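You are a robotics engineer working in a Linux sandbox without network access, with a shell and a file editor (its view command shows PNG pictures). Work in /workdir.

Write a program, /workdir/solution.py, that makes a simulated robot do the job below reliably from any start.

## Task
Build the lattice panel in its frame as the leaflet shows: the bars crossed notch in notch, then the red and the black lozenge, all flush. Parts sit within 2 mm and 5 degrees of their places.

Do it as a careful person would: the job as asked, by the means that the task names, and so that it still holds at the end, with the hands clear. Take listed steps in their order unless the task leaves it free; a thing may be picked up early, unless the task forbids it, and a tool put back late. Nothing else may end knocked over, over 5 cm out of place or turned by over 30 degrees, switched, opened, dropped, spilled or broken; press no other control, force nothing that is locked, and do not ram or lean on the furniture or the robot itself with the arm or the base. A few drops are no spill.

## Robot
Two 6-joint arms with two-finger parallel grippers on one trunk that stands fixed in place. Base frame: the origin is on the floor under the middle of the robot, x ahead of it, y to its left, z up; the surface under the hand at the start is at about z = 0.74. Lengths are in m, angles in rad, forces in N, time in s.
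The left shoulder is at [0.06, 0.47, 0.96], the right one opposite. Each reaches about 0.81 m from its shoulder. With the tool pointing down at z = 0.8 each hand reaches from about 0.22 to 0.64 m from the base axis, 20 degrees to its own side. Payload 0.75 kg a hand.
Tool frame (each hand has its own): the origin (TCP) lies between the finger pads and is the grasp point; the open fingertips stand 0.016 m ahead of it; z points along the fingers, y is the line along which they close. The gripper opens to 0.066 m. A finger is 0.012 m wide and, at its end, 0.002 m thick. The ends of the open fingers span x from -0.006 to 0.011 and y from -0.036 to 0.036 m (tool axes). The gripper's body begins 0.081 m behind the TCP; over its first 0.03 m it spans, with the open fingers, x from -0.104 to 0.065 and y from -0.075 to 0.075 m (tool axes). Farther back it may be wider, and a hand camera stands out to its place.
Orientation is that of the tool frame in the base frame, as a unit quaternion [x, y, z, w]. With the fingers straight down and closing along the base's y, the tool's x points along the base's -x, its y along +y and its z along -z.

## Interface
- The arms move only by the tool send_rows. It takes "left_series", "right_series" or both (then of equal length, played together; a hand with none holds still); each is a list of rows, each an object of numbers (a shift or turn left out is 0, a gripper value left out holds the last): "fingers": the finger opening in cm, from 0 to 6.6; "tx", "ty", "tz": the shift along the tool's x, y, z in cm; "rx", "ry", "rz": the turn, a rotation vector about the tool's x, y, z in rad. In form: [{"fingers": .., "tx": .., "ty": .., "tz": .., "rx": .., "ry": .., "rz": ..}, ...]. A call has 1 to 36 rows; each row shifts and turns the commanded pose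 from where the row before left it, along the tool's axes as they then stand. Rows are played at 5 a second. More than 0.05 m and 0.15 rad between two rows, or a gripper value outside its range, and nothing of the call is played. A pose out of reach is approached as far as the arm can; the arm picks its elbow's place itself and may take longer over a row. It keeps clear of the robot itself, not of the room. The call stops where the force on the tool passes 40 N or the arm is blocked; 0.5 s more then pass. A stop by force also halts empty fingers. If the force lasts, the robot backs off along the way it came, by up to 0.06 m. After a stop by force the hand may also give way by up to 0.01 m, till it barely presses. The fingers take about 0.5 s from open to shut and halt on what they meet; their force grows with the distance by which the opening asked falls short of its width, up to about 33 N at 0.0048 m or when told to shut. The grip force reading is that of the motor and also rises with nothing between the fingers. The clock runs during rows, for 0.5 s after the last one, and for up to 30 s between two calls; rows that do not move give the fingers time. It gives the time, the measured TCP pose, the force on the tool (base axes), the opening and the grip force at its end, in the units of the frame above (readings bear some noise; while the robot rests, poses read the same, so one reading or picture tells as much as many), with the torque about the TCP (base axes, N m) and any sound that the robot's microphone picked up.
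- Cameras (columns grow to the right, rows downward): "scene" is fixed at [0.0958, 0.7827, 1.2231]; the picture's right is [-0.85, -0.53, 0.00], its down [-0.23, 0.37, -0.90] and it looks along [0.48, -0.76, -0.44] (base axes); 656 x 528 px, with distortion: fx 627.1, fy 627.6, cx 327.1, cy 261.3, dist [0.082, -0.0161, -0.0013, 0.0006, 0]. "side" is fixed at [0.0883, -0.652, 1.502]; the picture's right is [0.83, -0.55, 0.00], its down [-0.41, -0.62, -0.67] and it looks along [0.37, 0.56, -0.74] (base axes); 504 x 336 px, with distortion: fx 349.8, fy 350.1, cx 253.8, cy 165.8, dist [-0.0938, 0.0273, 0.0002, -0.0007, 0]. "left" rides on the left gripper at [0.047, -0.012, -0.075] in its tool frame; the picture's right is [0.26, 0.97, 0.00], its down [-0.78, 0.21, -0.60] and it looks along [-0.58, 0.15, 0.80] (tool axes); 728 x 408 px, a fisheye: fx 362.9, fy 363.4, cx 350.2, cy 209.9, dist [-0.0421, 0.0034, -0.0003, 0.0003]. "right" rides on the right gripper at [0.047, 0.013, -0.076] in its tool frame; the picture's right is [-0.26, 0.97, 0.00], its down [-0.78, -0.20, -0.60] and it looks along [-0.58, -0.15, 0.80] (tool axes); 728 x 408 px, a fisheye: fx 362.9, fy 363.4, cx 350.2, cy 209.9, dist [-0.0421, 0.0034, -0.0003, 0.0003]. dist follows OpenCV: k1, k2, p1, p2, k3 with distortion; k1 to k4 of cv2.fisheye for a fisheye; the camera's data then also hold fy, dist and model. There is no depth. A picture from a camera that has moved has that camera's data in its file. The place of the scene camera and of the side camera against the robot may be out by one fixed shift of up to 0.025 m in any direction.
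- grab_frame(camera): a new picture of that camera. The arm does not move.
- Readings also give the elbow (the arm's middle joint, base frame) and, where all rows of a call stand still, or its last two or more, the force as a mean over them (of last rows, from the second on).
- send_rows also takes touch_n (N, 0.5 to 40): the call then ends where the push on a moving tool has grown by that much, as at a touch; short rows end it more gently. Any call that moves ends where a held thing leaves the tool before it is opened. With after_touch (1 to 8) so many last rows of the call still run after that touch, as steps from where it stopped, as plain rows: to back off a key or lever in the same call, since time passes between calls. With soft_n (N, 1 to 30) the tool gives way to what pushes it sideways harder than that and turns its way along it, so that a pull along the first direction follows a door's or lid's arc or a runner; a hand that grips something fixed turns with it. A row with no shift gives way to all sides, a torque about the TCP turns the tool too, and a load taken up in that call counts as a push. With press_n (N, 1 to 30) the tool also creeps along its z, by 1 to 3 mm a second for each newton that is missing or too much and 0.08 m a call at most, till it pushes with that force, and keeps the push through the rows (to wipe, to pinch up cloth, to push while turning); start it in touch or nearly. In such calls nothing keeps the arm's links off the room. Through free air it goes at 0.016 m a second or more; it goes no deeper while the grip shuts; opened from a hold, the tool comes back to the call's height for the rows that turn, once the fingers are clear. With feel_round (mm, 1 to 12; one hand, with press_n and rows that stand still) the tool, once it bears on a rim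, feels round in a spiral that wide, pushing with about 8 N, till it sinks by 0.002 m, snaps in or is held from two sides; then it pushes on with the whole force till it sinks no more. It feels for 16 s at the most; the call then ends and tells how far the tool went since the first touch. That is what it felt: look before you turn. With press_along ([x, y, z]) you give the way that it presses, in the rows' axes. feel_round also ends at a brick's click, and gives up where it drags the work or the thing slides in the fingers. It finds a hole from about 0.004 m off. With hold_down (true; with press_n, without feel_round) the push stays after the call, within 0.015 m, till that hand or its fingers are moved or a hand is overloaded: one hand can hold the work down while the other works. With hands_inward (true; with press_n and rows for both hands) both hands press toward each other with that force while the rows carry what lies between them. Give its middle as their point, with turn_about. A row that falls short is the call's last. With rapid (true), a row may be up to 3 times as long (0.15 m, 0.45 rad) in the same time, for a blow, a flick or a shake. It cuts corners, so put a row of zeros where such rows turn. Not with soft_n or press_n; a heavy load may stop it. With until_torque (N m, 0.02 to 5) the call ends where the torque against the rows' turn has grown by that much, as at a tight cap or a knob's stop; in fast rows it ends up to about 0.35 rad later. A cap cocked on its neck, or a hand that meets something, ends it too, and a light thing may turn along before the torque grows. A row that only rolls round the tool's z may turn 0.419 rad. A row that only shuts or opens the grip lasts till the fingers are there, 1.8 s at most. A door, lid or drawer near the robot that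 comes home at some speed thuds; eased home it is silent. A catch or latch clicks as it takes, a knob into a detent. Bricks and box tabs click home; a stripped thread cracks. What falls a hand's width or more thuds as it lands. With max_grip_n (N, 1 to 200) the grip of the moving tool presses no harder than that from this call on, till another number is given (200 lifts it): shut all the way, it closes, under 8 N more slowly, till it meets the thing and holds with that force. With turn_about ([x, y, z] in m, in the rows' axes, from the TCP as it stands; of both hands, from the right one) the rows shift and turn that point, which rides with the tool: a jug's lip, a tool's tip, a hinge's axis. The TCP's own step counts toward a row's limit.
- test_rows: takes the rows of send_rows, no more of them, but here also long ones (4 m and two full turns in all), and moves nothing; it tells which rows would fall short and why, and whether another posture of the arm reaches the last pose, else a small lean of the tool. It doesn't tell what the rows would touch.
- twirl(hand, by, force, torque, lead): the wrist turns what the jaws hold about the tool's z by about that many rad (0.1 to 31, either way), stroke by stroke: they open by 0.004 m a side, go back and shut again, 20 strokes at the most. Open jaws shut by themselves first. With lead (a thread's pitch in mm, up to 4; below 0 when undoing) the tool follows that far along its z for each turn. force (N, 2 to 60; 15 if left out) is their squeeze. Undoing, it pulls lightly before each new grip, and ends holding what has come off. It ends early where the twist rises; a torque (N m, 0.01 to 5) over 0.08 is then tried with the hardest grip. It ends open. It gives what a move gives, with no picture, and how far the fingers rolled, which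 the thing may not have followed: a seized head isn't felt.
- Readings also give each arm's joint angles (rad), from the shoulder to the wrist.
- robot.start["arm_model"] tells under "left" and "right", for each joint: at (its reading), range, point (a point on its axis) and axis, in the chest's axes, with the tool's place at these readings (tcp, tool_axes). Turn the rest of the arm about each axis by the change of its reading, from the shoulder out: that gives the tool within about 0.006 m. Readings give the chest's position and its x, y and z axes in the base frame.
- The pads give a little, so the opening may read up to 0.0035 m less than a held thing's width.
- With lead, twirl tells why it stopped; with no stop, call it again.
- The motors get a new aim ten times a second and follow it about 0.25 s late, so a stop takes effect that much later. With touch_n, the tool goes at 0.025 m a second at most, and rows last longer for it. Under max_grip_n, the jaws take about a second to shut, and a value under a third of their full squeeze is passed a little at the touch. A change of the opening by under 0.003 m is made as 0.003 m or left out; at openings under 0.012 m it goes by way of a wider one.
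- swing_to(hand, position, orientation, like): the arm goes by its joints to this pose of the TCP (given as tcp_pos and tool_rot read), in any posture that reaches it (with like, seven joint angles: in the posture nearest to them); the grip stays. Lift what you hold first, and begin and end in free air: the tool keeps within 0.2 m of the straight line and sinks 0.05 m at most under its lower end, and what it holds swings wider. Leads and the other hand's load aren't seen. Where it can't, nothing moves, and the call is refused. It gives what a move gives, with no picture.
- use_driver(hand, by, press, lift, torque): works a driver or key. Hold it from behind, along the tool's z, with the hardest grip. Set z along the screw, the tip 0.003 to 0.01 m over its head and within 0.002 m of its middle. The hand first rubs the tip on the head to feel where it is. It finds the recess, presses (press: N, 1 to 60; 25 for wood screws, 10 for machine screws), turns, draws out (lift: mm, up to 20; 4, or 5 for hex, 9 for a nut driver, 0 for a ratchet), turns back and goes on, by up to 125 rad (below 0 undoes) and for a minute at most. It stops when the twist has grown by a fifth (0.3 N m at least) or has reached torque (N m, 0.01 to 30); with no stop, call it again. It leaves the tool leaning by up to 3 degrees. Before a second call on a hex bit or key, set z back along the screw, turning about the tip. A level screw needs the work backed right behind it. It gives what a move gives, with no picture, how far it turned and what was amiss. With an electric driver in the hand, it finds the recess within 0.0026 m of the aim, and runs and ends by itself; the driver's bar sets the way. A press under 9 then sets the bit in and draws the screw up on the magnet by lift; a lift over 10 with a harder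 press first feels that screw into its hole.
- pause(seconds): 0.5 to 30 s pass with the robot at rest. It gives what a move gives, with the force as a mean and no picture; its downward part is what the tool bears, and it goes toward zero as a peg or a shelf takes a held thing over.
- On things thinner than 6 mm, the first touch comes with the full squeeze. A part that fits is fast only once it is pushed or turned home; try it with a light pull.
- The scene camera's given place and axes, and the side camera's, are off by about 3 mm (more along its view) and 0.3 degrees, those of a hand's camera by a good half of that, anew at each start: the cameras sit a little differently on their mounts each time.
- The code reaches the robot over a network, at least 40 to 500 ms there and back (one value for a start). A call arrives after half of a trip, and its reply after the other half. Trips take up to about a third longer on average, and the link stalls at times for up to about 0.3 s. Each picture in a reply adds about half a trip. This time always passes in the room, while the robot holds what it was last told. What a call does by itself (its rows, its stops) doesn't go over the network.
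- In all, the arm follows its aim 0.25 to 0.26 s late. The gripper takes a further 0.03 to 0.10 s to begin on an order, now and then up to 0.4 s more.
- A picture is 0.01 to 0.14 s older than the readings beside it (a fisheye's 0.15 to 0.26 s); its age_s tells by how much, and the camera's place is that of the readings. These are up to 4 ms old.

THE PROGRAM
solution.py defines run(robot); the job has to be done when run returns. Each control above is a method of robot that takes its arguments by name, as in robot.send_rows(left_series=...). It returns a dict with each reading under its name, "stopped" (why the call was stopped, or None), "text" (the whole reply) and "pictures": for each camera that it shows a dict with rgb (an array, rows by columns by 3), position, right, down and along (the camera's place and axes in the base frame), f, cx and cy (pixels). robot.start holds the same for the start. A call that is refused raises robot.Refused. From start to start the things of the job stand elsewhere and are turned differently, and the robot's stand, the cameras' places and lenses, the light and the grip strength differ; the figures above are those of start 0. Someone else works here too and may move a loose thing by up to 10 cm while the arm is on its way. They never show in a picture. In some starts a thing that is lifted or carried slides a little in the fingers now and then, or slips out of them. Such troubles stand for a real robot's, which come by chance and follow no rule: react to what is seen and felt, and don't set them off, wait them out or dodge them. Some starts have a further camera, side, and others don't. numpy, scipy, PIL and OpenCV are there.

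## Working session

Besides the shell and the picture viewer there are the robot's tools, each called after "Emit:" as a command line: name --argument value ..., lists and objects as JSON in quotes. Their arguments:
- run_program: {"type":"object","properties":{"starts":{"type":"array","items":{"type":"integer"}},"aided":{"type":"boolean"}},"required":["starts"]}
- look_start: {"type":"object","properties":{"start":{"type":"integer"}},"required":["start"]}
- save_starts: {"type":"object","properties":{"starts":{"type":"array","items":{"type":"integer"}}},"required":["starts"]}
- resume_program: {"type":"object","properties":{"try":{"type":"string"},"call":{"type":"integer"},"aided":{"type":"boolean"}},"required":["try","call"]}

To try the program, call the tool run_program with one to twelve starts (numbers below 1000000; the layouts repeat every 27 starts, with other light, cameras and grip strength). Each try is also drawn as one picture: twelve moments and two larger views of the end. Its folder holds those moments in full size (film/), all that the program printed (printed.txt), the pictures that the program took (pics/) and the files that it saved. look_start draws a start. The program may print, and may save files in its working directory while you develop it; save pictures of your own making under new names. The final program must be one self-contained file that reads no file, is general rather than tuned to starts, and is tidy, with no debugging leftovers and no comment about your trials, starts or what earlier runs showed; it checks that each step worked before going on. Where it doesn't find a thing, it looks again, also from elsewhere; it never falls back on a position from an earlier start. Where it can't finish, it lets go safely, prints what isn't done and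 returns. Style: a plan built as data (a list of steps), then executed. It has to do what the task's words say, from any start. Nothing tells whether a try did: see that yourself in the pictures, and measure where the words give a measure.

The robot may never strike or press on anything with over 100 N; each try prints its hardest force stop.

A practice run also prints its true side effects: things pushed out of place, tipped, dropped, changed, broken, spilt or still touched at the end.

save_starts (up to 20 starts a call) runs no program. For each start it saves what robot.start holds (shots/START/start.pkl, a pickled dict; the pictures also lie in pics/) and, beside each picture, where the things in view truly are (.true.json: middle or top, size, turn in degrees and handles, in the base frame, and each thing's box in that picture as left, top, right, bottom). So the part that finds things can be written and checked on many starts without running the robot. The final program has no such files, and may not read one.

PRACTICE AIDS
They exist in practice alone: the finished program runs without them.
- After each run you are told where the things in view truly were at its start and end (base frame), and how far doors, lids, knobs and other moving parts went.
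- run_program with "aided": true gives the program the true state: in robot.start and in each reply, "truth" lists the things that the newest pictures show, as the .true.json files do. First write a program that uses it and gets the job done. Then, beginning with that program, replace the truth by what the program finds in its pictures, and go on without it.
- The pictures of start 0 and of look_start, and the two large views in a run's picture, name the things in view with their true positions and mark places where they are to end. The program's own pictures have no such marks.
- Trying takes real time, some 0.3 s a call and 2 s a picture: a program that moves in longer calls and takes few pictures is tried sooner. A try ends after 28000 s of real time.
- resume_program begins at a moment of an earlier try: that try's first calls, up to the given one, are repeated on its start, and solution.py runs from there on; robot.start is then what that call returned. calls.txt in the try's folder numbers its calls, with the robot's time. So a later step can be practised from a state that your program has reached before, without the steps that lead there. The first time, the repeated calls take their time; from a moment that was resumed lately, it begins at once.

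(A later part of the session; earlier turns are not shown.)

```bash
cd /workdir && cat src/a_geom.py src/b_vision.py
```

```text
"""Builds the lattice panel: six notched bars, then the red and the black lozenge.

Poses are 4 x 4 matrices in the base frame. A part's x runs along it, y through its
thickness and z up; the frame's origin is the middle of its top.
"""
import itertools
from dataclasses import dataclass, field

import cv2
import numpy as np
from scipy.spatial.transform import Rotation

MM, DEG = 1e-3, np.pi / 180
X, Y, Z = np.eye(3)
HANDS = ("left", "right")

TABLE = 0.740
PANEL = TABLE + 24 * MM
PITCH = 58 * MM
FRAME_OUT, FRAME_IN = 132 * MM, 112 * MM


# ---------------------------------------------------------------- geometry

def turn(vector):
    return cv2.Rodrigues(np.asarray(vector, float))[0]


def rotvec(matrix):
    return Rotation.from_matrix(matrix).as_rotvec()


def pose(position=(0, 0, 0), rotation=np.eye(3)):
    out = np.eye(4)
    out[:3, :3], out[:3, 3] = rotation, position
    return out


def level(x, y, z, yaw):
    return pose((x, y, z), turn(Z * yaw))


def spin(axis, angle):
    return pose(rotation=turn(axis * angle))


def inverse(m):
    return pose(-m[:3, :3].T @ m[:3, 3], m[:3, :3].T)


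def carry(m, points):
    """Points given in a pose's axes, in the outer ones. An array of poses gives a set of points for each."""
    shift = m[:3, 3] if m.ndim == 2 else m[..., None, :3, 3]
    return np.asarray(points) @ np.swapaxes(m[..., :3, :3], -1, -2) + shift


def nudged(m, step):
    """Shifts a pose by step[:3] and turns it about its own origin by step[3:] (base axes)."""
    return pose(m[:3, 3] + step[:3], turn(step[3:]) @ m[:3, :3])


def gap(a, b):
    """The step that nudges b into a."""
    return np.r_[a[:3, 3] - b[:3, 3], rotvec(a[:3, :3] @ b[:3, :3].T)]


def raised(m, height):
    return pose(Z * height) @ m


def yaw_of(m):
    return np.arctan2(m[1, 0], m[0, 0])


def wrap(angle, period=2 * np.pi):
    return (angle + period / 2) % period - period / 2


def norm(v):
    return np.linalg.norm(v, axis=-1)


def unit(v):
    return v / (norm(v)[..., None] + 1e-15)


def spread(m, shift, tilt, about=None):
    """Covariance of a step of m, given deviations along and about m's own axes."""
    axes = np.kron(np.eye(2), m[:3, :3])
    if about is not None:
        axes[:3, 3:] = np.cross(m[:3, :3].T, m[:3, 3] - about).T
    sigma = np.r_[np.ones(3) * shift * MM, np.ones(3) * tilt * DEG]
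    return axes * sigma ** 2 @ axes.T


# ---------------------------------------------------------------- kinematics

UPPER_ARM, ELBOW_BEND, FOREARM, HAND_LENGTH = 0.30585, 0.196, 0.300, 0.1998
SHOULDER = {"left": np.array([0.06, 0.47, 0.96]), "right": np.array([0.06, -0.47, 0.96])}
POINTING_DOWN = spin(Y, np.pi)


def forward(hand, q):
    waist = turn(Z * q[0])
    elbow = SHOULDER[hand] + waist @ turn(Y * (q[1] + ELBOW_BEND))[:, 2] * UPPER_ARM
    forearm = waist @ turn(Y * (q[1] + q[2]))
    tool = forearm @ turn(Z * q[3]) @ turn(Y * q[4]) @ turn(Z * q[5])
    return pose(elbow + forearm[:, 2] * FOREARM + tool[:, 2] * HAND_LENGTH, tool)


def wrist_of(hand, tool):
    return tool[..., :3, 3] - tool[..., :3, 2] * HAND_LENGTH - SHOULDER[hand]


def joints(hand, tool):
    """The joint angles for a tool pose, or for an array of them."""
    w = wrist_of(hand, tool)
    bend = np.arccos(np.clip((norm(w) ** 2 - UPPER_ARM ** 2 - FOREARM ** 2) / (2 * UPPER_ARM * FOREARM), -1, 1))
    waist = np.arctan2(w[..., 1], w[..., 0])
    lift = np.arctan2(norm(w[..., :2]), w[..., 2]) - np.arctan2(FOREARM * np.sin(bend), UPPER_ARM + FOREARM * np.cos(bend))
    (cw, sw), (cf, sf) = ((np.cos(angle)[..., None], np.sin(angle)[..., None]) for angle in (waist, lift + bend))
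    x, y, z = (tool[..., k, :3] for k in range(3))
    outward, across = cw * x + sw * y, cw * y - sw * x
    under, along = cf * outward - sf * z, sf * outward + cf * z
    return np.stack([waist, lift - ELBOW_BEND, bend + ELBOW_BEND, np.arctan2(across[..., 2], under[..., 2]),
                     np.arccos(np.clip(along[..., 2], -1, 1)), np.arctan2(along[..., 1], -along[..., 0])], -1)


def hand_pose(position, yaw=0.0, lean=0.0, side=0.0):
    """Fingers down and the camera behind them; lean points them ahead, side to the left."""
    return level(*position, yaw) @ spin(X, side) @ spin(Y, -lean) @ POINTING_DOWN


def read_pose(reading, hand):
    return pose(reading[hand + "_tcp_pos"], Rotation.from_quat(reading[hand + "_tool_rot"]).as_matrix())


# ---------------------------------------------------------------- models of the things

def box(x0, x1, y0, y1, z0, z1):
    return np.array([(x0, y0), (x1, y0), (x1, y1), (x0, y1)]) * MM, z0 * MM, z1 * MM


def all_round(prisms):
    return [(outline @ turn(Z * k * np.pi / 2)[:2, :2].T, z0, z1) for outline, z0, z1 in prisms for k in range(4)]


def planes_of(prism):
    """Eight rows (normal, offset) that bound a prism."""
    outline, z0, z1 = prism
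    sides = unit(np.cross(np.c_[np.roll(outline, -1, 0) - outline, np.zeros(len(outline))], Z))
    rows = [np.r_[n, n[:2] @ p] for n, p in zip(sides, outline)] + [np.r_[Z, z1], np.r_[-Z, -z0]]
    return np.array(rows + rows[-1:] * (8 - len(rows)))


class Shape:
    """Points along the edges of a union of prisms, and the coarse blocks that hide things behind it."""

    def __init__(self, cue, size, prisms, blocks, step):
        self.cue, self.size = cue, np.array(size) * MM
        self.blocks = np.array([planes_of(b) for b in blocks])
        rows = []
        for prism in prisms:
            outline, z0, z1 = prism
            sides = planes_of(prism)[:len(outline), :3]
            for k, (a, b) in enumerate(zip(outline, np.roll(outline, -1, 0))):
                rows += self.sample(np.r_[a, z1], np.r_[b, z1], Z, sides[k], step)
                rows += self.sample(np.r_[a, z0], np.r_[b, z0], -Z, sides[k], step)
                rows += self.sample(np.r_[a, z0], np.r_[a, z1], sides[k - 1], sides[k], step)
        rows = np.array(rows)
        solids = np.array([planes_of(p) for p in prisms])
        for a, b in ((1, -1), (-1, 1)):
            beside = rows[:, 0] + 1e-4 * (a * rows[:, 2] + b * rows[:, 3])
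            rows = rows[~(solids[..., :3] @ beside.T < solids[..., 3:]).all(1).any(0)]
        self.edges = rows

    @staticmethod
    def sample(a, b, face, other_face, step):
        count = max(2, int(norm(b - a) / (step * MM)))
        return [(a + (b - a) * t, unit(b - a), face, other_face) for t in (np.arange(count) + 0.5) / count]


def bar_shape():
    cuts = [-119.5, -62.3, -53.7, -4.3, 4.3, 53.7, 62.3, 119.5]
    prisms = [box(-119.5, 119.5, -4, 4, -10, 0)] + [box(a, b, -4, 4, 0, 10) for a, b in zip(cuts[::2], cuts[1::2])]
    return Shape("bar", (239, 8, 20), prisms, [box(-119.5, 119.5, -4, 4, -10, 10)], 2.5)


def slat_shape(cue, bevel):
    """The bevelled edges mirror the room, so a slat looks a little slimmer than it is."""
    tip, side, top = 34.5 - bevel, 3.5 - bevel, 9.5 - bevel
    prism = np.array([(-tip, 0), (-31, -side), (31, -side), (tip, 0), (31, side), (-31, side)]) * MM, -top * MM, top * MM
    return Shape(cue, (69, 7, 19), [prism], [prism], 1.3)


def frame_shape():
    cuts = [-112, -62.6, -53.4, -4.6, 4.6, 53.4, 62.6, 120]
    rail = [box(120, 132, -120, 132, -20, 0)] + [box(112, 120, a, b, -20, 0) for a, b in zip(cuts[::2], cuts[1::2])]
    return Shape("frame", (264, 264, 20), all_round(rail), all_round([box(112, 132, -132, 132, -20, 0)]), 3.5)


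def finger_outline(opening):
    """Edge points of both fingers in the tool frame, as rows of a Shape's edges."""
    a, b, c, d, e = np.array([(8.24, 0.08, 15.67), (-1.42, -0.06, 15.32), (-21.43, 5.58, -40),
                              (8.24, 1.86, 15.67), (15.48, 17.3, -20)]) * MM
    rows = np.array(Shape.sample(a, b, Z, Z, 1) + Shape.sample(b, b + 0.6 * (c - b), -X, -X, 1.5)
                    + Shape.sample(d, d + 0.8 * (e - d), Y, Y, 1.5))
    rows[:, 0, 1] += opening / 2
    return np.concatenate([rows, rows * (1, -1, 1)])


SHAPES = {"frame": frame_shape(), "bar": bar_shape(), "red": slat_shape("red", 0.1), "black": slat_shape("black", 0.4)}
FINGER_HULLS = [
    np.array([(8.3, 0, 15.7), (8.3, 1.8, 15.7), (-1.5, 0, 15.4), (-1.5, 1.8, 15.4), (-28, 7.4, -58), (-28, 28, -58),
              (19.5, 26, -39.5), (18.3, 6, -39.5), (18, 28, -60), (19, 8, -60)]) * MM,
    np.array([(17 + 11.5 * np.cos(a), y, -52 + 11.5 * np.sin(a)) for a in np.arange(0, 6.2, 0.62) for y in (7, 29)]
             + list(itertools.product((-25, 20), (7, 29), (-60, -85)))) * MM]


# ---------------------------------------------------------------- pictures

def ramp(value, zero, one):
    return np.clip((value - zero) / (one - zero), 0, 1)


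def lookup(image, pixels):
    flat = pixels.reshape(len(pixels), -1, 2).astype(np.float32)
    values = cv2.remap(image, flat[..., 0], flat[..., 1], cv2.INTER_LINEAR, borderMode=cv2.BORDER_CONSTANT)
    return values.reshape(pixels.shape[:-1] + image.shape[2:])


def camera_pose(picture):
    u, _, vt = np.linalg.svd(np.array([picture["right"], picture["down"], picture["along"]]).T)
    return pose(picture["position"], u @ vt)


class View:
    """A hand camera's picture, with the joint angles and the finger opening that go with it."""

    def __init__(self, hand, picture, opening, given_mount):
        self.hand, self.rgb, self.opening = hand, picture["rgb"], opening
        self.focal = np.array([picture["f"], picture["fy"]])
        self.centre = np.array([picture["cx"], picture["cy"]])
        self.distortion = np.r_[picture["dist"][::-1], 1]
        self.camera = camera_pose(picture)
        self.q = joints(hand, self.camera @ inverse(given_mount))
        self.tool = self.clear = self.cast = self.maps = None

    def calibrate(self, model):
        self.tool = model.tool(self.q)
        self.camera = self.tool @ model.mount
        self.cast, self.maps = model.cast, {}
        self.clear = np.zeros(self.rgb.shape[:2], np.float32)
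        cv2.circle(self.clear, tuple(self.centre.astype(int).tolist()), 372, 1, -1)
        for hull, side in itertools.product(FINGER_HULLS, (1, -1)):
            points = (hull + Y * self.opening / 2) * (1, side, 1)
            points = np.concatenate([(points[:, None] * t + points * (1 - t)).reshape(-1, 3) for t in (0.25, 0.5)])
            cv2.fillConvexPoly(self.clear, cv2.convexHull(self.pixels(carry(self.tool, points)).astype(np.int32)), 0)
        self.clear = cv2.erode(self.clear, np.ones((7, 7), np.uint8), borderValue=0)
        return self

    @property
    def eye(self):
        return self.camera[:3, 3]

    def pixels(self, points):
        local = (points - self.eye) @ self.camera[:3, :3]
        radius = np.hypot(local[..., 0], local[..., 1]) + 1e-12
        angle = np.minimum(np.arctan2(radius, local[..., 2]), 1.6)
        scale = angle * np.polyval(self.distortion, angle ** 2) / radius
        return local[..., :2] * scale[..., None] * self.focal + self.centre

    def colours(self):
        """Log brightness and the red-green and green-blue log ratios, without the camera's cast."""
        logs = np.log(cv2.GaussianBlur(self.rgb.astype(np.float32), (0, 0), 0.9) + 8) - self.cast.astype(np.float32)
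        return logs.max(2), logs[..., 0] - logs[..., 1], logs[..., 1] - logs[..., 2]

    def cue(self, name):
        """How much each pixel looks like the named material, from 0 to 1."""
        if not self.maps:
            light, rg, gb = self.colours()
            lit = ramp(light, np.log(32), np.log(52))
            self.maps = {
                "frame": ramp(rg + gb, 0.1, 0.25) * ramp(rg, 0.9, 0.7),
                "wood": ramp(rg + gb, -0.05, 0.03),
                "table": ramp(rg + gb, 0, -0.3) * lit,
                "red": ramp(rg, 0.45, 0.8),
                "bar": ramp(rg + gb, -0.15, -0.03) * ramp(rg, 0.25, 0.12) * ramp(light, np.log(70), np.log(150)),
                "black": ramp(light, np.log(115), np.log(70)) * ramp(rg + gb, -0.32, -0.17) * ramp(rg, 0.45, 0.25),
                "finger": ramp(light, np.log(150), np.log(40))}
        return self.maps[name].astype(np.float32, copy=False)

    def smoothed(self, name, width):
        """The picture with its shadows lifted and a fourth layer for the named material, blurred for edges this wide."""
        material = self.cue("wood" if name == "bar" else name)
        if (name, width) not in self.maps:
            layers = np.dstack([16 * np.sqrt(self.rgb, dtype=np.float32), self.clear * (0.3 + 0.7 * material)])
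            self.maps[name, width] = cv2.GaussianBlur(layers, (0, 0), 0.5 * width)
        return self.maps[name, width]


def hidden(eye, points, scenery):
    """Which points lie behind the blocks of the (shape, pose) pairs."""
    out = np.zeros(len(points), bool)
    for shape, place in scenery:
        back = inverse(place)
        start, end = carry(back, points), carry(back, eye)
        normals, offsets = shape.blocks[..., :3], shape.blocks[..., 3:] - 0.05 * MM
        room, rate = offsets - normals @ start.T, normals @ (end - start).T + 1e-12
        reach = room / rate
        out |= (np.where(rate < 0, reach, 0).max(1).clip(0) < np.where(rate > 0, reach, 1).min(1)).any(0)
    return out


# ---------------------------------------------------------------- fitting models to pictures

@dataclass
class Fit:
    pose: np.ndarray
    information: np.ndarray = field(default_factory=lambda: np.zeros((6, 6)))
    seen: float = 0.0       # the share of the outline that is in view
    support: float = 0.0    # the share of that which lies on an edge of the right colour
    detail: float = 0.0     # the same share among all its edges in view, inner ones too


def visible_edges(view, shape, place, scenery):
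    """The edge points that the view can show, their tangents, outward directions, and which are outline."""
    points = carry(place, shape.edges[:, 0])
    tangent, face, other_face = (shape.edges[:, k] @ place[:3, :3].T for k in (1, 2, 3))
    sight = unit(view.eye - points)
    facing = np.array([(sight * face).sum(1), (sight * other_face).sum(1)])
    outward = unit(np.cross(tangent, sight))
    outward *= np.sign((outward * (face + other_face)).sum(1))[:, None]
    keep = (facing.max(0) > 0) & (np.abs((tangent * sight).sum(1)) < 0.97)
    keep[keep] = ~hidden(view.eye, points[keep], [(shape, place)])
    rim = keep & (facing.min(0) <= 0)
    rim[rim] = ~hidden(view.eye, (points + 0.4 * MM * outward - 0.04 * sight)[rim], [(shape, place)])
    if shape.cue in ("red", "black"):   # lacquer mirrors the room where it is seen at a slant
        rim &= ~((facing > 0) & (facing < 0.25)).any(0)
    whole = max(rim.sum(), 1)
    keep &= rim | (np.abs(facing).min(0) > 0.07)
    keep &= lookup(view.clear, view.pixels(points)) > 0.5
    keep[keep] = ~hidden(view.eye, points[keep], scenery)
    return points[keep], tangent[keep], outward[keep], rim[keep], (rim & keep).sum() / whole


def edge_normals(view, points, tangent, outward):
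    """Where edge points lie in the picture, and the directions there that lead outward across their edges."""
    at = view.pixels(points)
    normal = unit(view.pixels(points + 1e-4 * tangent) - at)[:, ::-1] * (-1, 1)
    return at, normal * np.sign(((view.pixels(points + 1e-4 * outward) - at) * normal).sum(1))[:, None]


def find_edges(view, cue, points, tangent, outward, rim, radius):
    """Searches across each edge point; gives the pixels found, the normals there and which are good."""
    at, normal = edge_normals(view, points, tangent, outward)
    along = normal[:, ::-1] * (-1, 1)
    offsets = np.arange(-radius - 3, radius + 3.1, 0.5)
    line = at[:, None] + normal[:, None] * offsets[:, None]
    material = lookup(view.cue("wood" if cue in ("bar", "frame") and radius <= 3 else cue), line)
    rows = np.arange(len(at))
    if radius > 3:
        drop = cv2.filter2D(material, -1, np.r_[np.ones(6), 0, -np.ones(6)][None] / 6)[:, 6:-6]
        best = (drop - 0.25 * np.abs(offsets[6:-6]) / radius).argmax(1)
        return line[rows, best + 6], normal, rim & (drop[rows, best] > 0.3)
    colour = np.mean([lookup(view.rgb, line + k * along[:, None]) for k in (-1, 0, 1)], 0)
    contrast = norm(np.roll(colour, -2, 1) - np.roll(colour, 2, 1))
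    best = contrast[:, 6:-6].argmax(1) + 6
    before, peak, after = (contrast[rows, best + k] for k in (-1, 0, 1))
    shift = offsets[best] + 0.25 * np.clip((before - after) / (before - 2 * peak + after - 1e-6), -2, 2)
    least = np.minimum(14, 5 + 0.06 * norm(colour[rows, best]))
    good = (peak > least) & (peak >= before) & (peak >= after) & (material[rows, best - 5] > 0.3)
    return at + normal * shift[:, None], normal, good


def refine(view, place, guess, covariance, points, found, normal, scale):
    """Robust Gauss-Newton steps that bring the points onto the edges found for them."""
    local, prior = carry(inverse(place), points), np.linalg.inv(covariance)
    for k in range(5):
        points = carry(place, local)
        at = view.pixels(points)
        miss = ((at - found) * normal).sum(1)
        slope = np.stack([((view.pixels(points + 1e-5 * axis) - at) * normal).sum(1) for axis in (X, Y, Z)], 1) / 1e-5
        jacobian = np.c_[slope, np.cross(points - place[:3, 3], slope)]
        sigma = max(0.6, scale / (1.5 + k))
        weight = 0.25 / (sigma * (1 + (miss / sigma) ** 2)) ** 2
        information = jacobian.T * weight @ jacobian
        place = nudged(place, -np.linalg.solve(information + prior, jacobian.T @ (weight * miss) + prior @ gap(place, guess)))
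    return place, information, miss


def fit(view, shape, guess, covariance, scenery=(), radii=(12, 6, 3, 2), start=None):
    """Moves a shape from the guess onto its edges in the picture."""
    place = guess if start is None else start
    for radius in radii:
        points, tangent, outward, rim, seen = visible_edges(view, shape, place, scenery)
        if rim.sum() < 12:
            return Fit(guess)
        found, normal, good = find_edges(view, shape.cue, points, tangent, outward, rim, radius)
        place, information, miss = refine(view, place, guess, covariance, points[good], found[good], normal[good], radius)
    near = np.abs(miss) < np.maximum(1.2, 0.55 * MM * view.focal[0] / norm(points[good] - view.eye))
    return Fit(place, information, seen, (rim[good] & near).sum() / rim.sum(), near.sum() / len(points))


def edge_scores(views, shape, place, steps, scenery, width):
    """How well the views show the shape's edges, from 0 to 1, after each of these small steps from the place."""
    total, count = np.zeros(len(steps)), 8
    for view in views:
        points, tangent, outward, rim, _ = visible_edges(view, shape, place, scenery)
        if len(points):
            at, normal = edge_normals(view, points, tangent, outward)
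            slope = np.stack([view.pixels(points + 1e-4 * axis) - at for axis in (X, Y, Z)], 2) / 1e-4
            jacobian = np.dstack([slope, np.cross((points - place[:3, 3])[:, None], slope)]).astype(np.float32)
            at = at.astype(np.float32) + np.tensordot(steps.astype(np.float32), jacobian, (1, 2))
            across = (width * normal).astype(np.float32)
            inside, outside = (lookup(view.smoothed(shape.cue, width), at + side) for side in (-across, across))
            contrast = np.square(inside - outside) @ np.float32((1, 1, 1, 0))
            weight = np.where(np.abs(tangent @ place[:3, 0]) < 0.5, 4.0 if shape.cue == "bar" else 0.7, 1.0)
            total += (contrast / (contrast + 500) * np.maximum(inside[..., 3], outside[..., 3] * ~rim)) @ weight
            count += weight.sum()
    return total / count


DRAWS = np.r_[np.zeros((1, 6)), np.random.default_rng(0).normal(size=(900, 6))]


def search(views, shape, guess, covariance, scenery=(), widths=(4, 2.5, 2.5, 1.5, 1.5)):
    """The pose near the guess that the views bear out best, and its score."""
    place, doubt, prior = guess, covariance, np.linalg.inv(covariance)
    for width in widths:
        steps = DRAWS @ np.linalg.cholesky(doubt).T
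        away = steps + gap(place, guess)
        scores = edge_scores(views, shape, place, steps, scenery, width) - 0.004 * (away @ prior * away).sum(1)
        best = steps[np.argsort(-scores)[:25]]
        place, doubt = nudged(place, best[0]), 1.5 * (best - best[0]).T @ (best - best[0]) / 25 + 0.03 * doubt
    return place, edge_scores(views, shape, place, DRAWS[:1], scenery, 1.5)[0]


def notch_contrast(views, place):
    """How clearly the views show the edges of a bar's notches where this pose puts them."""
    contrast = []
    for view in views:
        points, tangent, _, _, _ = visible_edges(view, SHAPES["bar"], place, ())
        points = points[(np.abs(tangent @ place[:3, 0]) < 0.5) & (np.abs(carry(inverse(place), points)[:, 0]) < 0.1)]
        if len(points):
            line = lookup(view.rgb, view.pixels(points[:, None] + np.linspace(-3, 3, 13)[:, None] * MM * place[:3, 0]))
            contrast += list(norm(line[:, 3:].astype(float) - line[:, :-3]).max(1))
    return np.mean(contrast) if contrast else 0.0


def fit_fingers(view, mount):
    """The tool's pose in the camera's frame, from the fingers' outline."""
    view.camera = np.eye(4)
    place = guess = inverse(mount)
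    edges = finger_outline(view.opening)
    for radius in (16, 8, 3, 2):
        points, tangent, outward = carry(place, edges[:, 0]), edges[:, 1] @ place[:3, :3].T, edges[:, 2] @ place[:3, :3].T
        found, normal, good = find_edges(view, "finger", points, tangent, outward, np.ones(len(points), bool), radius)
        place, information, _ = refine(view, place, guess, spread(guess, 2, 0.3, np.zeros(3)),
                                       points[good], found[good], normal[good], radius)
    return Fit(place, information)


# ---------------------------------------------------------------- searching the table

CELL = 2 * MM


class Ground:
    """A grid over a stretch of the table, onto which pictures are laid out."""

    def __init__(self, x0, x1, y0, y1):
        self.origin = np.array([x0, y0])
        self.points = np.stack(np.meshgrid(np.arange(x0, x1, CELL), np.arange(y0, y1, CELL), indexing="ij"), -1)

    @classmethod
    def around(cls, place, half):
        x, y = place[:2, 3]
        return cls(x - half, x + half, y - half, y + half)

    def at_height(self, height):
        return np.dstack([self.points, np.full(self.points.shape[:2], height)])

    def cells(self, points):
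        """Column and row of the points in a map over this grid."""
        return (points[..., 1::-1] - self.origin[::-1]) / CELL

    def bare(self, views):
        """How plainly the best view shows the table itself at each spot."""
        points, best = self.at_height(TABLE), 0
        for view in views:
            at = view.pixels(points)
            best = np.maximum(best, lookup(view.clear, at) * lookup(view.cue("table"), at))
        return best

    def average(self, views, cue, height):
        """The cue's mean over the views at this height, and how well each spot is seen."""
        points = self.at_height(height)
        total = weights = 0
        for view in views:
            at, sight = view.pixels(points), view.eye - points
            weight = lookup(view.clear, at) * ramp(sight[..., 2] / norm(sight), 0.4, 0.85) * ramp(norm(sight), 0.75, 0.4)
            total, weights = total + weight * lookup(view.cue(cue), at), weights + weight
        return total / (weights + 1e-6), np.minimum(weights * 4, 1)

    def matches(self, views, shape, height, yaws, count, within=np.inf):
        """The best level poses of a shape that lie apart from each other, each with a score up to 1."""
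        mean, known = self.average(views, shape.cue, height)
        evidence = ((mean - 0.5) * known).astype(np.float32)
        kernels = [template(shape, yaw) for yaw in yaws]
        scores = np.array([cv2.filter2D(evidence, -1, k, borderType=cv2.BORDER_CONSTANT) + k.sum() / 2 for k in kernels])
        score, yaw_at, out = scores.max(0), np.asarray(yaws)[scores.argmax(0)], []
        score[norm(self.points - self.points.mean((0, 1))) > within] = -1
        for _ in range(count):
            at = np.unravel_index(score.argmax(), score.shape)
            place = level(*self.points[at], height, yaw_at[at])
            out.append((float(score[at]), place))
            local = np.abs((self.points - place[:2, 3]) @ place[:2, :2])
            score[(local < shape.size[:2] / 2 + (10 * MM, 15 * MM)).all(-1)] = -1
        return out


def template(shape, yaw):
    """A kernel that favours the shape's material inside its outline and none around it."""
    half = shape.size[:2] / 2
    ticks = np.arange(-int(norm(half + 16 * MM) / CELL), int(norm(half + 16 * MM) / CELL) + 1) * CELL
    local = np.stack(np.meshgrid(ticks, ticks, indexing="ij"), -1) @ turn(Z * yaw)[:2, :2]
    outside = (np.abs(local) - half).max(-1)
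    if shape.cue == "frame":
        outside = np.maximum(outside, FRAME_IN - FRAME_OUT - outside)
    core = ramp(outside, 1 * MM, -1 * MM)
    around = ramp(np.abs(outside - 12 * MM), 4 * MM, 2 * MM)
    ends = around * (np.abs(local[..., 1]) < half[1]) * (shape.cue == "black")
    return (core / core.sum() - around / around.sum() - 0.8 * ends / max(ends.sum(), 1)).astype(np.float32)


# ---------------------------------------------------------------- calibration

@dataclass
class ArmModel:
    """What turns joint readings into the true poses of a hand and its camera."""
    hand: str
    mount: np.ndarray
    offsets: np.ndarray = field(default_factory=lambda: np.zeros(9))
    cast: np.ndarray = field(default_factory=lambda: np.zeros(3))

    def tool(self, q):
        return pose(self.offsets[6:]) @ forward(self.hand, q + self.offsets[:6])

    def joints(self, tool):
        return joints(self.hand, pose(-self.offsets[6:]) @ tool) - self.offsets[:6]


def camera_spread(view, place, shift, tilt):
    """How a thing's pose seems to vary because the camera's pose is uncertain."""
    return spread(place, shift, tilt, view.eye)


def whitener(information, slack):
    return np.linalg.inv(np.linalg.cholesky(np.linalg.inv(information + 1e-3 * np.eye(6)) + slack))


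def solve_arms(given, frame, sightings, finger_fits):
    """Joint offsets, camera mounts and the frame's pose that best explain the sightings."""
    prior = np.r_[np.array([15, 15, 20, 30, 30, 45]) * 1e-3, np.ones(3) * 1.5 * MM, np.ones(3) * 2 * MM, np.ones(3) * 0.3 * DEG]

    def unpack(v):
        models = {}
        for hand, own in zip(HANDS, v[3:].reshape(2, -1) * prior):
            models[hand] = ArmModel(hand, nudged(given[hand].mount, own[9:]), own[:9], given[hand].cast)
        return models, nudged(frame, np.array([v[0], v[1], 0, 0, 0, v[2]]) * 0.03)

    def misses(v):
        models, place = unpack(v)
        out = [v]
        for view, camera, found, white in sightings:
            model = models[view.hand]
            out.append(white @ gap(camera @ inverse(model.tool(view.q) @ model.mount) @ place, found))
        for hand, found, white in finger_fits:
            out.append(white @ gap(inverse(models[hand].mount), found))
        return np.concatenate(out)

    v = np.zeros(33)
    for scale in (1e3, 30, 10, 4, 3, 3):
        miss = misses(v)
        weight = np.r_[np.ones(33), np.repeat(1 / (1 + (norm(miss[33:].reshape(-1, 6)) / scale) ** 2), 6)]
        jacobian = np.array([misses(v + 1e-4 * step) - miss for step in np.eye(33)]).T / 1e-4
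        v -= np.linalg.solve(jacobian.T * weight @ jacobian, jacobian.T @ (weight * miss))
    return unpack(v)


def colour_cast(views):
    """A camera's tint, as log gains of red, green and blue, judged by the table's blue."""
    samples = []
    for view in views:
        light, rg, gb = view.colours()
        blue = (rg + gb < -0.15) & (light > np.log(80)) & (view.clear > 0)
        samples.append(np.c_[rg[blue], gb[blue]][::20])
    rg, gb = np.median(np.concatenate(samples), 0)
    return np.array([rg + 0.11, 0, -gb - 0.20]).clip(-0.12, 0.12)


def find_frame(views):
    return Ground(0.2, 0.85, -0.35, 0.45).matches(views, SHAPES["frame"], PANEL, np.arange(-45, 45, 3) * DEG, 1)[0]


def calibrate(views, given):
    """Calibrates both arms on their pictures of the frame; gives their models and the frame's pose."""
    finger_fits = []
    for view in views:
        found = fit_fingers(view.calibrate(given[view.hand]), given[view.hand].mount)
        finger_fits.append((view.hand, found.pose, whitener(found.information, spread(found.pose, 1.0, 0.5))))
        view.calibrate(given[view.hand])
    shape, frame = SHAPES["frame"], find_frame(views)[1]
    for shift, tilt, radii in ((8, 2.5, (24, 24, 12, 12, 6, 3, 2)), (4, 1.5, (20, 12, 6, 3, 2)), (2, 0.7, (10, 5, 3, 2))):
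        sightings = []
        for view in views:
            start = frame
            if shift > 5:
                yaws = yaw_of(frame) + np.arange(-6, 7, 2) * DEG
                start = Ground.around(frame, 0.2).matches([view], shape, PANEL, yaws, 1, 0.045)[0][1]
            found = fit(view, shape, frame, camera_spread(view, frame, shift, tilt), radii=radii, start=start)
            if found.seen > 0.25 and found.support > 0.65:
                slack = camera_spread(view, frame, 0.5, 0.15) + spread(frame, 0.05, 0.02)
                sightings.append((view, view.camera, found.pose, whitener(found.information, slack)))
        models, frame = solve_arms(given, frame, sightings, finger_fits)
        for view in views:
            view.calibrate(models[view.hand])
    return models, frame, sightings
```

```bash
cd /workdir && cat src/c_arm.py src/d_scene.py src/e_bench.py
```

```text
# ---------------------------------------------------------------- moving the arms

JOINT_RANGE = np.array([[-3.03, -1.7, 0.38, -3.0, 0.1, -3.03], [3.03, 1.222, 3.05, 3.0, 2.18, 3.03]])
JOINT_MARGIN = np.array([0.05, 0.035, 0.05, 0.1, 0.04, 0.11])
REACH, FULL_REACH = 0.5945, 0.6025
STIFFNESS = np.array([43, 265, 227, 10.5, 37, 10.4])    # of the joints, in N m / rad
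OPEN = 66 * MM
TIP = np.array([3.4, 0, 15.5]) * MM


def within_reach(hand, tool, reach=REACH):
    """The pose itself, or the nearest one towards the shoulder that the wrist gets to."""
    w = wrist_of(hand, tool)
    level_reach = np.sqrt(reach ** 2 - w[2] ** 2)
    return pose(np.r_[w[:2] * min(0, level_reach / norm(w[:2]) - 1), 0]) @ tool


def between(a, b, count):
    step = gap(b, a)
    return [nudged(a, step * k / count) for k in range(1, count + 1)]


def as_row(a, b):
    step = inverse(a) @ b
    return dict(zip(("tx", "ty", "tz", "rx", "ry", "rz"), np.r_[step[:3, 3] * 100, rotvec(step[:3, :3])].tolist()))


class Arm:
    """One arm. Its joints sag and stick, so every command leads the wanted angle by that much."""

    def __init__(self, robot, hand):
        self.robot, self.hand = robot, hand
        self.take(robot.start)
        self.aim = read_pose(robot.start, hand)
        self.given_mount = inverse(self.aim) @ camera_pose(robot.start["pictures"][hand])
        self.model = ArmModel(hand, self.given_mount)
        self.lead_error = np.zeros((2, 6))
        self.held = None    # the Part in the fingers, with its place in the tool's axes

    def take(self, reading):
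        self.q = joints(self.hand, read_pose(reading, self.hand))
        self.opening = reading[self.hand + "_grip_width"]
        self.stopped = reading["stopped"]

    @property
    def tool(self):
        return self.model.tool(self.q)

    def effort(self, tools):
        """How awkward each of these tool poses is for the arm; infinite where it is out of reach."""
        q, stretch = self.model.joints(tools), norm(wrist_of(self.hand, tools))
        within = (stretch < REACH) & ((q > JOINT_RANGE[0] + JOINT_MARGIN) & (q < JOINT_RANGE[1] - JOINT_MARGIN)).all(-1)
        cost = (0.6 * ramp(stretch, REACH - 0.025, REACH) ** 2 + 0.4 * ramp(q[..., 1], 1.12, 1.19) ** 2
                + 2 * ramp(q[..., 4], 0.6, 0.14) ** 2 + ramp(np.abs(q[..., 3]), 1.0, 2.5) + (q[..., 5] / 3) ** 4
                + 0.4 * ramp(tools[..., 1, 1], 0.3, -1))
        return np.where(within, cost, np.inf)

    def look(self):
        picture = self.robot.grab_frame(camera=self.hand)["pictures"][self.hand]
        view = View(self.hand, picture, self.opening, self.given_mount).calibrate(self.model)
        self.q = view.q
        return view

    def leads(self, q):
        """The command's lead on each joint while its angle falls, and while it rises."""
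        upper, fore = np.sin(q[1] + ELBOW_BEND), np.sin(q[1] + q[2])
        middle = np.array([0, -1 - 17 * upper - 9 * fore, -6.5, 0, 0, 0])
        half = np.array([2.4, 11.5 + 7.5 * upper - 3 * fore, 6, 2.2, 3.5, 2.5])
        return np.array([middle - half, middle + half]) * 1e-3 + self.lead_error

    def jump(self, target):
        """Swings by the joints to a pose, which also sets the commanded pose anew."""
        q = self.model.joints(target)
        self.aim = forward(self.hand, q + self.leads(q).mean(0))
        self.take(self.robot.swing_to(hand=self.hand, position=self.aim[:3, 3].tolist(),
                                      orientation=Rotation.from_matrix(self.aim[:3, :3]).as_quat().tolist()))

    def rows_to(self, q):
        """The rows that take the command on to these joint angles."""
        aim = forward(self.hand, q)
        step = gap(aim, self.aim)
        stages = [self.aim] + between(self.aim, aim, 1 + int(max(norm(step[:3]) / 0.048, norm(step[3:]) / 0.145)))
        self.aim = aim
        return [as_row(a, b) for a, b in zip(stages, stages[1:])]

    def follow(self, path, fingers=None, free=False):
        """Runs through true tool poses, one a row. In free air, it learns the leads from where it ends."""
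        first = q = self.q
        lead = joints(self.hand, self.aim) - q
        rows = []
        for target in path:
            wanted = self.model.joints(within_reach(self.hand, target, FULL_REACH)).clip(*JOINT_RANGE)
            lead = np.clip(lead + 12 * (wanted - q), *self.leads(wanted))
            before, q = q, wanted
            rows += self.rows_to(q + lead)
        self.send(rows + [{}], fingers)
        if free and not self.stopped:
            for j in np.flatnonzero((np.abs(self.q - first) > 3e-3) & (np.abs(q - before) > 1e-4) & (np.abs(q - self.q) < 0.015)):
                edge = int(q[j] > before[j])
                self.lead_error[edge, j] += 0.12 * (lead[j] + q[j] - self.q[j] - self.leads(q)[edge, j])
        note("follow", hand=self.hand, first=first, before=before, wanted=q, lead=lead, got=self.q, edges=self.leads(q), free=free, n=len(rows), target=path[-1], tool=self.tool)  # dbg

    def send(self, rows, fingers=None):
        if fingers is not None:
            rows[0]["fingers"] = fingers * 100
        for k in range(0, len(rows), 36):
            self.take(self.robot.send_rows(**{self.hand + "_series": rows[k:k + 36]}))
            if self.stopped:
                print("STOPPED", self.stopped)  # dbg
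                self.aim = forward(self.hand, self.q)
                break

    def push(self, forces, fingers=None):
        """Pushes with the fingertips from where they are, with one force a row."""
        low, high = self.leads(self.q)
        tips = np.array([carry(forward(self.hand, self.q + step), TIP) for step in 1e-4 * np.eye(7, 6)])
        rows = []
        for force in forces:
            give = (tips[:6] - tips[6]) / 1e-4 @ force / STIFFNESS
            rows += self.rows_to(self.q + give + low + (high - low) * ramp(give, -2e-3, 2e-3))
        self.send(rows, fingers)

    def set_fingers(self, opening):
        """Eases off any push and sets the opening."""
        self.push([np.zeros(3)] * 2)
        self.send([{}], opening)

    def glide(self, target, step=8 * MM, fingers=None, free=True):
        """A short straight move that slows down towards its end."""
        start = self.tool
        change = gap(target, start)
        count = 1 + int(1.5 * max(norm(change[:3]), norm(change[3:]) * 0.12) / step)
        self.follow([nudged(start, change * np.sin(np.pi / 2 * k / count)) for k in range(1, count + 1)], fingers, free)

    def route(self, start, target):
        """Poses from start to target: the wrist on a straight line, the hand turning as its joints allow."""
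        qa, qb = self.model.joints(start), self.model.joints(target)
        span = max(norm(target[:3, 3] - start[:3, 3]) / 0.042, np.abs(qb - qa).max() / 0.14, norm(gap(target, start)[3:]) / 0.13)
        count = 2 + int(span * 1.15)
        pace = np.minimum(np.minimum(np.arange(count) + 0.7, np.arange(count)[::-1] + 0.3), 2)
        path = []
        for t in np.cumsum(pace) / pace.sum():
            rotation = self.model.tool(qa + (qb - qa) * t)[:3, :3]
            path.append(within_reach(self.hand, pose(start[:3, 3] + (target[:3, 3] - start[:3, 3]) * t, rotation)))
        return path[:-1] + [target]


# ---------------------------------------------------------------- parts, slots and obstacles

HALF_TURNS = np.array([np.eye(4), spin(Z, np.pi)])
FIXTURE_TOP, SLOT_FLOOR = TABLE + 10 * MM, TABLE + 6 * MM
LEAFLET_SLOPE = 65 * DEG
SHOWS_TABLE, PLAINLY_TABLE = 0.4, 0.66


@dataclass(eq=False)
class Part:
    """A bar or a slat. Its place has z up; roll counts its quarter turns about its length (2: notches down)."""
    kind: str
    place: np.ndarray
    roll: int = 0

    @property
    def shape(self):
        return SHAPES[self.kind]

    @property
    def pose(self):
        return self.place @ spin(X, self.roll * np.pi / 2)

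    @pose.setter
    def pose(self, value):
        self.place = value @ spin(X, -self.roll * np.pi / 2)

    @property
    def flat(self):
        return self.roll % 2 == 1

    @property
    def size(self):
        return self.shape.size[[0, 2, 1] if self.flat else [0, 1, 2]]

    @property
    def outline(self):
        """Points along its four long edges, in the axes of its place."""
        return np.array(list(itertools.product(np.linspace(-1, 1, 9), (-1, 1), (-1, 1)))) * self.size / 2

    def at(self, place):
        return Part(self.kind, place, self.roll)

    def moved(self, by):
        return self.at(by @ self.place)

    def turned(self):
        """The same part, with its place's x the other way."""
        return Part(self.kind, self.place @ HALF_TURNS[1], -self.roll % 4)


def slat_slots(kind, cells):
    return [Part(kind, level(x * PITCH / 2, y * PITCH / 2, -10.5 * MM, -45 * DEG * np.sign(x * y))) for x, y in cells]


SLOTS = ([Part("bar", level(k * PITCH, 0, -10 * MM, 90 * DEG)) for k in (1, 0, -1)]
         + [Part("bar", level(0, k * PITCH, -10 * MM, 0), 2) for k in (-1, 0, 1)]
         + slat_slots("red", [(1, 1), (-1, -1), (1, -1), (-1, 1)])
         + slat_slots("black", [(3, 1), (1, 3), (-1, -3), (-3, -1), (3, -1), (1, -3), (-1, 3), (-3, 1)]))


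def blocks_of(things):
    """The blocks of (shape, pose) pairs, as planes in the base frame."""
    out = [np.zeros((0, 8, 4))]
    for shape, place in things:
        normals = shape.blocks[..., :3] @ place[:3, :3].T
        out.append(np.dstack([normals, shape.blocks[..., 3] + normals @ place[:3, 3]]))
    return np.concatenate(out)


def distance_to(blocks, points):
    """How far each point lies outside the nearest block; negative inside one."""
    out = np.full(points.shape[:-1], np.inf)
    for planes in blocks:
        out = np.minimum(out, (points @ planes[:, :3].T - planes[:, 3]).max(-1))
    return out


def upright_block(points, top):
    """The smallest box round these points of the table."""
    corners = cv2.boxPoints(cv2.minAreaRect((points / MM).astype(np.float32))).astype(float) * MM
    return planes_of((corners[cv2.convexHull(corners.astype(np.float32), returnPoints=False)[:, 0]], TABLE - 1, top))


def leaflet_block(points):
    """A wedge round the leaflet, given its footprint: the face that leans back, and two flanks."""
    hull = cv2.convexHull((points / MM).astype(np.float32))
    corners = cv2.approxPolyDP(hull, 8, True)[:, 0].astype(float) * MM
    a, b = max(zip(corners, np.roll(corners, -1, 0)), key=lambda e: min(e[0][1] - e[1][1], 0.25) * 10 - e[0][0] - e[1][0])
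    facing = unit(np.cross(np.r_[b - a, 0], Z))
    normals = [facing * np.sin(LEAFLET_SLOPE) + Z * np.cos(LEAFLET_SLOPE), turn(-Z * 60 * DEG) @ facing, turn(Z * 60 * DEG) @ facing]
    return np.array([np.r_[n, n @ np.r_[p, TABLE]] for n, p in zip(normals, (a, a, b))])


def areas(ground, mask):
    """The connected stretches of a map as sets of points, largest first, without threads and slivers."""
    count, labels = cv2.connectedComponents(cv2.morphologyEx(mask.astype(np.uint8), cv2.MORPH_OPEN, np.ones((5, 5), np.uint8)))
    found = sorted((ground.points[labels == k] for k in range(1, count)), key=len, reverse=True)
    return [area for area in found if min(cv2.minAreaRect(area.astype(np.float32))[1]) > 22 * MM]


def stands_on_fixture(ground, bare, place, length):
    """Whether something covers the table on both sides of a part, as the rack and the board do."""
    along = np.arange(-length / 2, length / 2, CELL)[:, None] * X
    sides = [lookup(bare, ground.cells(carry(place, along + side * 17 * MM * Y))) for side in (1, -1)]
    return (np.maximum(*sides) < SHOWS_TABLE).sum() * CELL > min(0.4 * length, 30 * MM)


def find_fixtures(ground, bare, table, things):
    """Blocks for what covers the table besides the known things: the low fixtures, and the leaflet."""
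    points = ground.at_height(TABLE + 5 * MM)
    unexplained = (distance_to(table, points) < -15 * MM) & (distance_to(things, points) > 6 * MM)
    far = areas(ground, unexplained & (bare < PLAINLY_TABLE) & (points[..., 0] > 0.6))
    leaflet = [leaflet_block(area) for area in far if area[:, 0].max() > 0.88 and np.ptp(area[:, 1]) > 0.3][:1]
    low = areas(ground, unexplained & (bare < SHOWS_TABLE) & (distance_to(leaflet, points) > 10 * MM))
    return np.reshape([upright_block(area, FIXTURE_TOP) for area in low], (-1, 8, 4)), np.reshape(leaflet, (-1, 3, 4))


def showing(views, part, count):
    """The nearest views that show most of a part."""
    views = [v for v in views if lookup(v.clear, v.pixels(carry(part.place, part.outline * 0.8))).mean() > 0.6]
    return sorted(views, key=lambda v: norm(v.eye - part.place[:3, 3]))[:count]


def recognise(views, kind, rough, floor, scenery=()):
    """How a part lies near a rough place: on edge or flat, and which way its notches face. Gives a score and the part."""
    options = []
    for roll in range(4 if kind == "bar" else 2):
        part = Part(kind, rough, roll)
        part.place = level(*rough[:2, 3], (FIXTURE_TOP if part.flat and floor > TABLE else floor) + part.size[2] / 2, yaw_of(rough))
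        doubt = spread(part.place, (4, 3, 0.5), (0.3, 0.2, 1 if kind == "bar" else 3))
        part.pose, score = search(views, part.shape, part.pose, doubt, scenery)
        options.append((score, part))
    note("options", scores=[o[0] for o in options])  # dbg
    score, part = max(options, key=lambda option: option[0] - option[1].flat * (0.1 if floor > TABLE else 0.03))
    if kind == "bar" and not part.flat:
        up, down = (notch_contrast(views, options[roll][1].pose) for roll in (0, 2))
        score, part = options[0 if up > 1.4 * down else 2]
    return score, part


# ---------------------------------------------------------------- the bench as the robot knows it

SIDE = {"left": 1, "right": -1}
TABLE_VIEWS = [(0.28, 0.40, 1.06, 0, -5), (0.43, 0.42, 1.06, 0, 0), (0.56, 0.40, 1.04, 0, 15),
               (0.50, 0.14, 1.05, 0, 10), (0.40, 0.10, 1.06, 0, 0), (0.27, 0.12, 1.06, 0, -5)]
FRAME_VIEWS = [(-0.14, 0.02, 0.94, 45, 0), (-0.10, 0.03, 0.97, 0, 15), (-0.10, 0.10, 0.93, -45, 0), (-0.05, 0.16, 0.97, -90, 0)]
LEAST_MATCH = {"bar": 0.66, "red": 0.5, "black": 0.5}
CARRYING_HEIGHT = PANEL + 28 * MM

BODY = np.array([(x, y, z) for x in (-104, -20, 65) for y in (-75, 0, 75) for z in (-81, -111)]
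                + list(itertools.product((-135, 75), (-80, 0, 80), (-135, -200)))) * MM
FRAME_SLAB = Shape("frame", (264, 264, 24), [box(-132, 132, -132, 132, -24, 0)], [box(-132, 132, -132, 132, -24, 0)], 20)


class Trouble(Exception):
    """A step did not go as it should; the robot looks again and has another go."""


def finger_points(opening):
    """Points along the edges of both fingers, in the tool's axes."""
    tips = np.array([(8.3, 0), (8.3, 1.8), (-1.5, 0), (-1.5, 1.8)])
    flare = np.array([(0.2, 0.1), (0.2, 0.435), (-0.36, 0.1), (-0.36, 0.435)])
    points = np.concatenate([np.c_[tips + flare * d, np.full(4, 15.5 - d)] for d in (0, 3, 6, 9, 12, 16, 20, 26, 34)]) * MM
    points += Y * opening / 2
    return np.concatenate([points, points * (1, -1, 1)])


def resting_pose(hand):
    return hand_pose((0.25, 0.42 * SIDE[hand], 1.06))


class Bench:
    def __init__(self, arms):
        self.arms = arms
        self.frame = self.home = None
        self.filled, self.loose, self.mistaken = [], [], []
        self.table = np.zeros((0, 8, 4))
        self.fixtures, self.leaflet = np.zeros((0, 8, 4)), np.zeros((0, 3, 4))

    def panel(self):
        """The frame and the parts in it, as (shape, pose) pairs."""
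        return [(SHAPES["frame"], self.frame)] + [(slot.shape, self.frame @ slot.pose) for slot in self.filled]

    def others(self, part=None):
        return [(other.shape, other.pose) for other in self.loose if other is not part]

    def obstacles(self, part=None):
        return np.concatenate([blocks_of(self.panel() + self.others(part)), self.fixtures])

    def room(self, points, part=None):
        """How far points just over the table are from its edge and from all that is on it."""
        blocks = np.concatenate([blocks_of([(FRAME_SLAB, self.frame)] + self.others(part)), self.fixtures])
        return np.min([distance_to(blocks, points), distance_to(self.leaflet, points), -distance_to(self.table, points)], 0)

    def floor_under(self, part):
        return SLOT_FLOOR if distance_to(self.fixtures, part.place[:3, 3] * (1, 1, 0) + TABLE * Z) < -4 * MM else TABLE

    # ------------------------------------------------------------ getting about

    def cleared(self, arm, tool):
        """The pose, lifted and drawn back until the hand and its load pass over the work and by the leaflet."""
        points = [BODY, finger_points(OPEN)] + ([carry(arm.held.place, arm.held.outline)] if arm.held else [])
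        points = carry(tool, np.concatenate(points))
        lift = max(0.0, CARRYING_HEIGHT - points[:, 2].min())
        back = 0.0
        for planes in self.leaflet:
            depth = planes[:, 3] + 12 * MM - (points + Z * lift) @ planes[:, :3].T
            back = max(back, (depth / -planes[:, 0]).min(1).max())
        return within_reach(arm.hand, pose((-back, 0, lift)) @ tool)

    def travel(self, arm, target, fingers=None, alone=True):
        """Takes the hand up, across and down to the target, with the other arm out of the way."""
        for other in self.arms.values():
            if alone and other is not arm and norm(gap(other.tool, resting_pose(other.hand))[:3]) > 0.04:
                self.travel(other, resting_pose(other.hand), alone=False)
        start, target = arm.tool, within_reach(arm.hand, target)
        up, over = self.cleared(arm, start), self.cleared(arm, target)
        legs = [arm.route(a, b) if norm(gap(a, b)) > 3 * MM else [] for a, b in ((start, up), (up, over), (over, target))]
        path = legs[0] + [self.cleared(arm, m) for m in legs[1]] + legs[2]
        arm.follow(path[:-1] + [target], fingers, True)
        if arm.stopped or norm(gap(arm.tool, target)[:3]) > 0.025:
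            raise Trouble(f"the {arm.hand} arm did not get through: {arm.stopped}")

    def take_views(self, arm, spots, origin=(0, 0)):
        views, side = [], SIDE[arm.hand]
        for x, y, z, yaw, lean in spots:
            target = hand_pose((origin[0] + x, origin[1] + y * side, z), yaw * side * DEG, lean * DEG)
            self.travel(arm, self.cleared(arm, target), None if arm.held else OPEN)
            views.append(arm.look())
        return views

    # ------------------------------------------------------------ finding things

    def take_stock(self, views):
        """Finds the loose parts, the table's edges and whatever else stands on it."""
        ground = Ground(0.16, 0.96, -0.72, 0.76)
        bare = ground.bare(views)
        self.table = upright_block(areas(ground, bare > SHOWS_TABLE)[0], TABLE + 1)[None]
        self.loose, on_table = [], [(FRAME_SLAB, self.frame)]
        for kind in ("bar", "red", "black"):
            for rough in self.candidates(views, kind):
                near = showing(views, Part(kind, rough), 4)
                if near:
                    mounted = stands_on_fixture(ground, bare, rough, SHAPES[kind].size[0])
                    part = recognise(near, kind, rough, SLOT_FLOOR if mounted else TABLE)[1]
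                    self.loose.append(part)
                    on_table += [] if mounted else [(part.shape, part.pose)]
        self.fixtures, self.leaflet = find_fixtures(ground, bare, self.table, blocks_of(on_table))
        note("stock", loose=[vars(p).copy() for p in self.loose], fixtures=self.fixtures, leaflet=self.leaflet, table=self.table, frame=self.frame)  # dbg

    def candidates(self, views, kind):
        """The likeliest places of the parts of a kind that are not yet in the frame."""
        slots = [slot for slot in SLOTS if slot.kind == kind]
        known = [self.frame @ slot.place for slot in slots if slot in self.filled]
        count = len(slots) - len(known)
        known += [part.place for part in self.mistaken if part.kind == kind]
        height, step = (TABLE + 24 * MM, 2) if kind == "bar" else (TABLE + 12 * MM, 6)
        found = Ground(0.2, 0.87, -0.7, 0.7).matches(views, SHAPES[kind], height, np.arange(0, 180, step) * DEG, len(slots) + 6)
        return [place for score, place in found
                if score > LEAST_MATCH[kind] and place[0, 3] < 0.825 and distance_to(self.table, place[:3, 3]) < 0
                and all(norm(gap(place, other)[:2]) > 15 * MM for other in known)][:count]
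```

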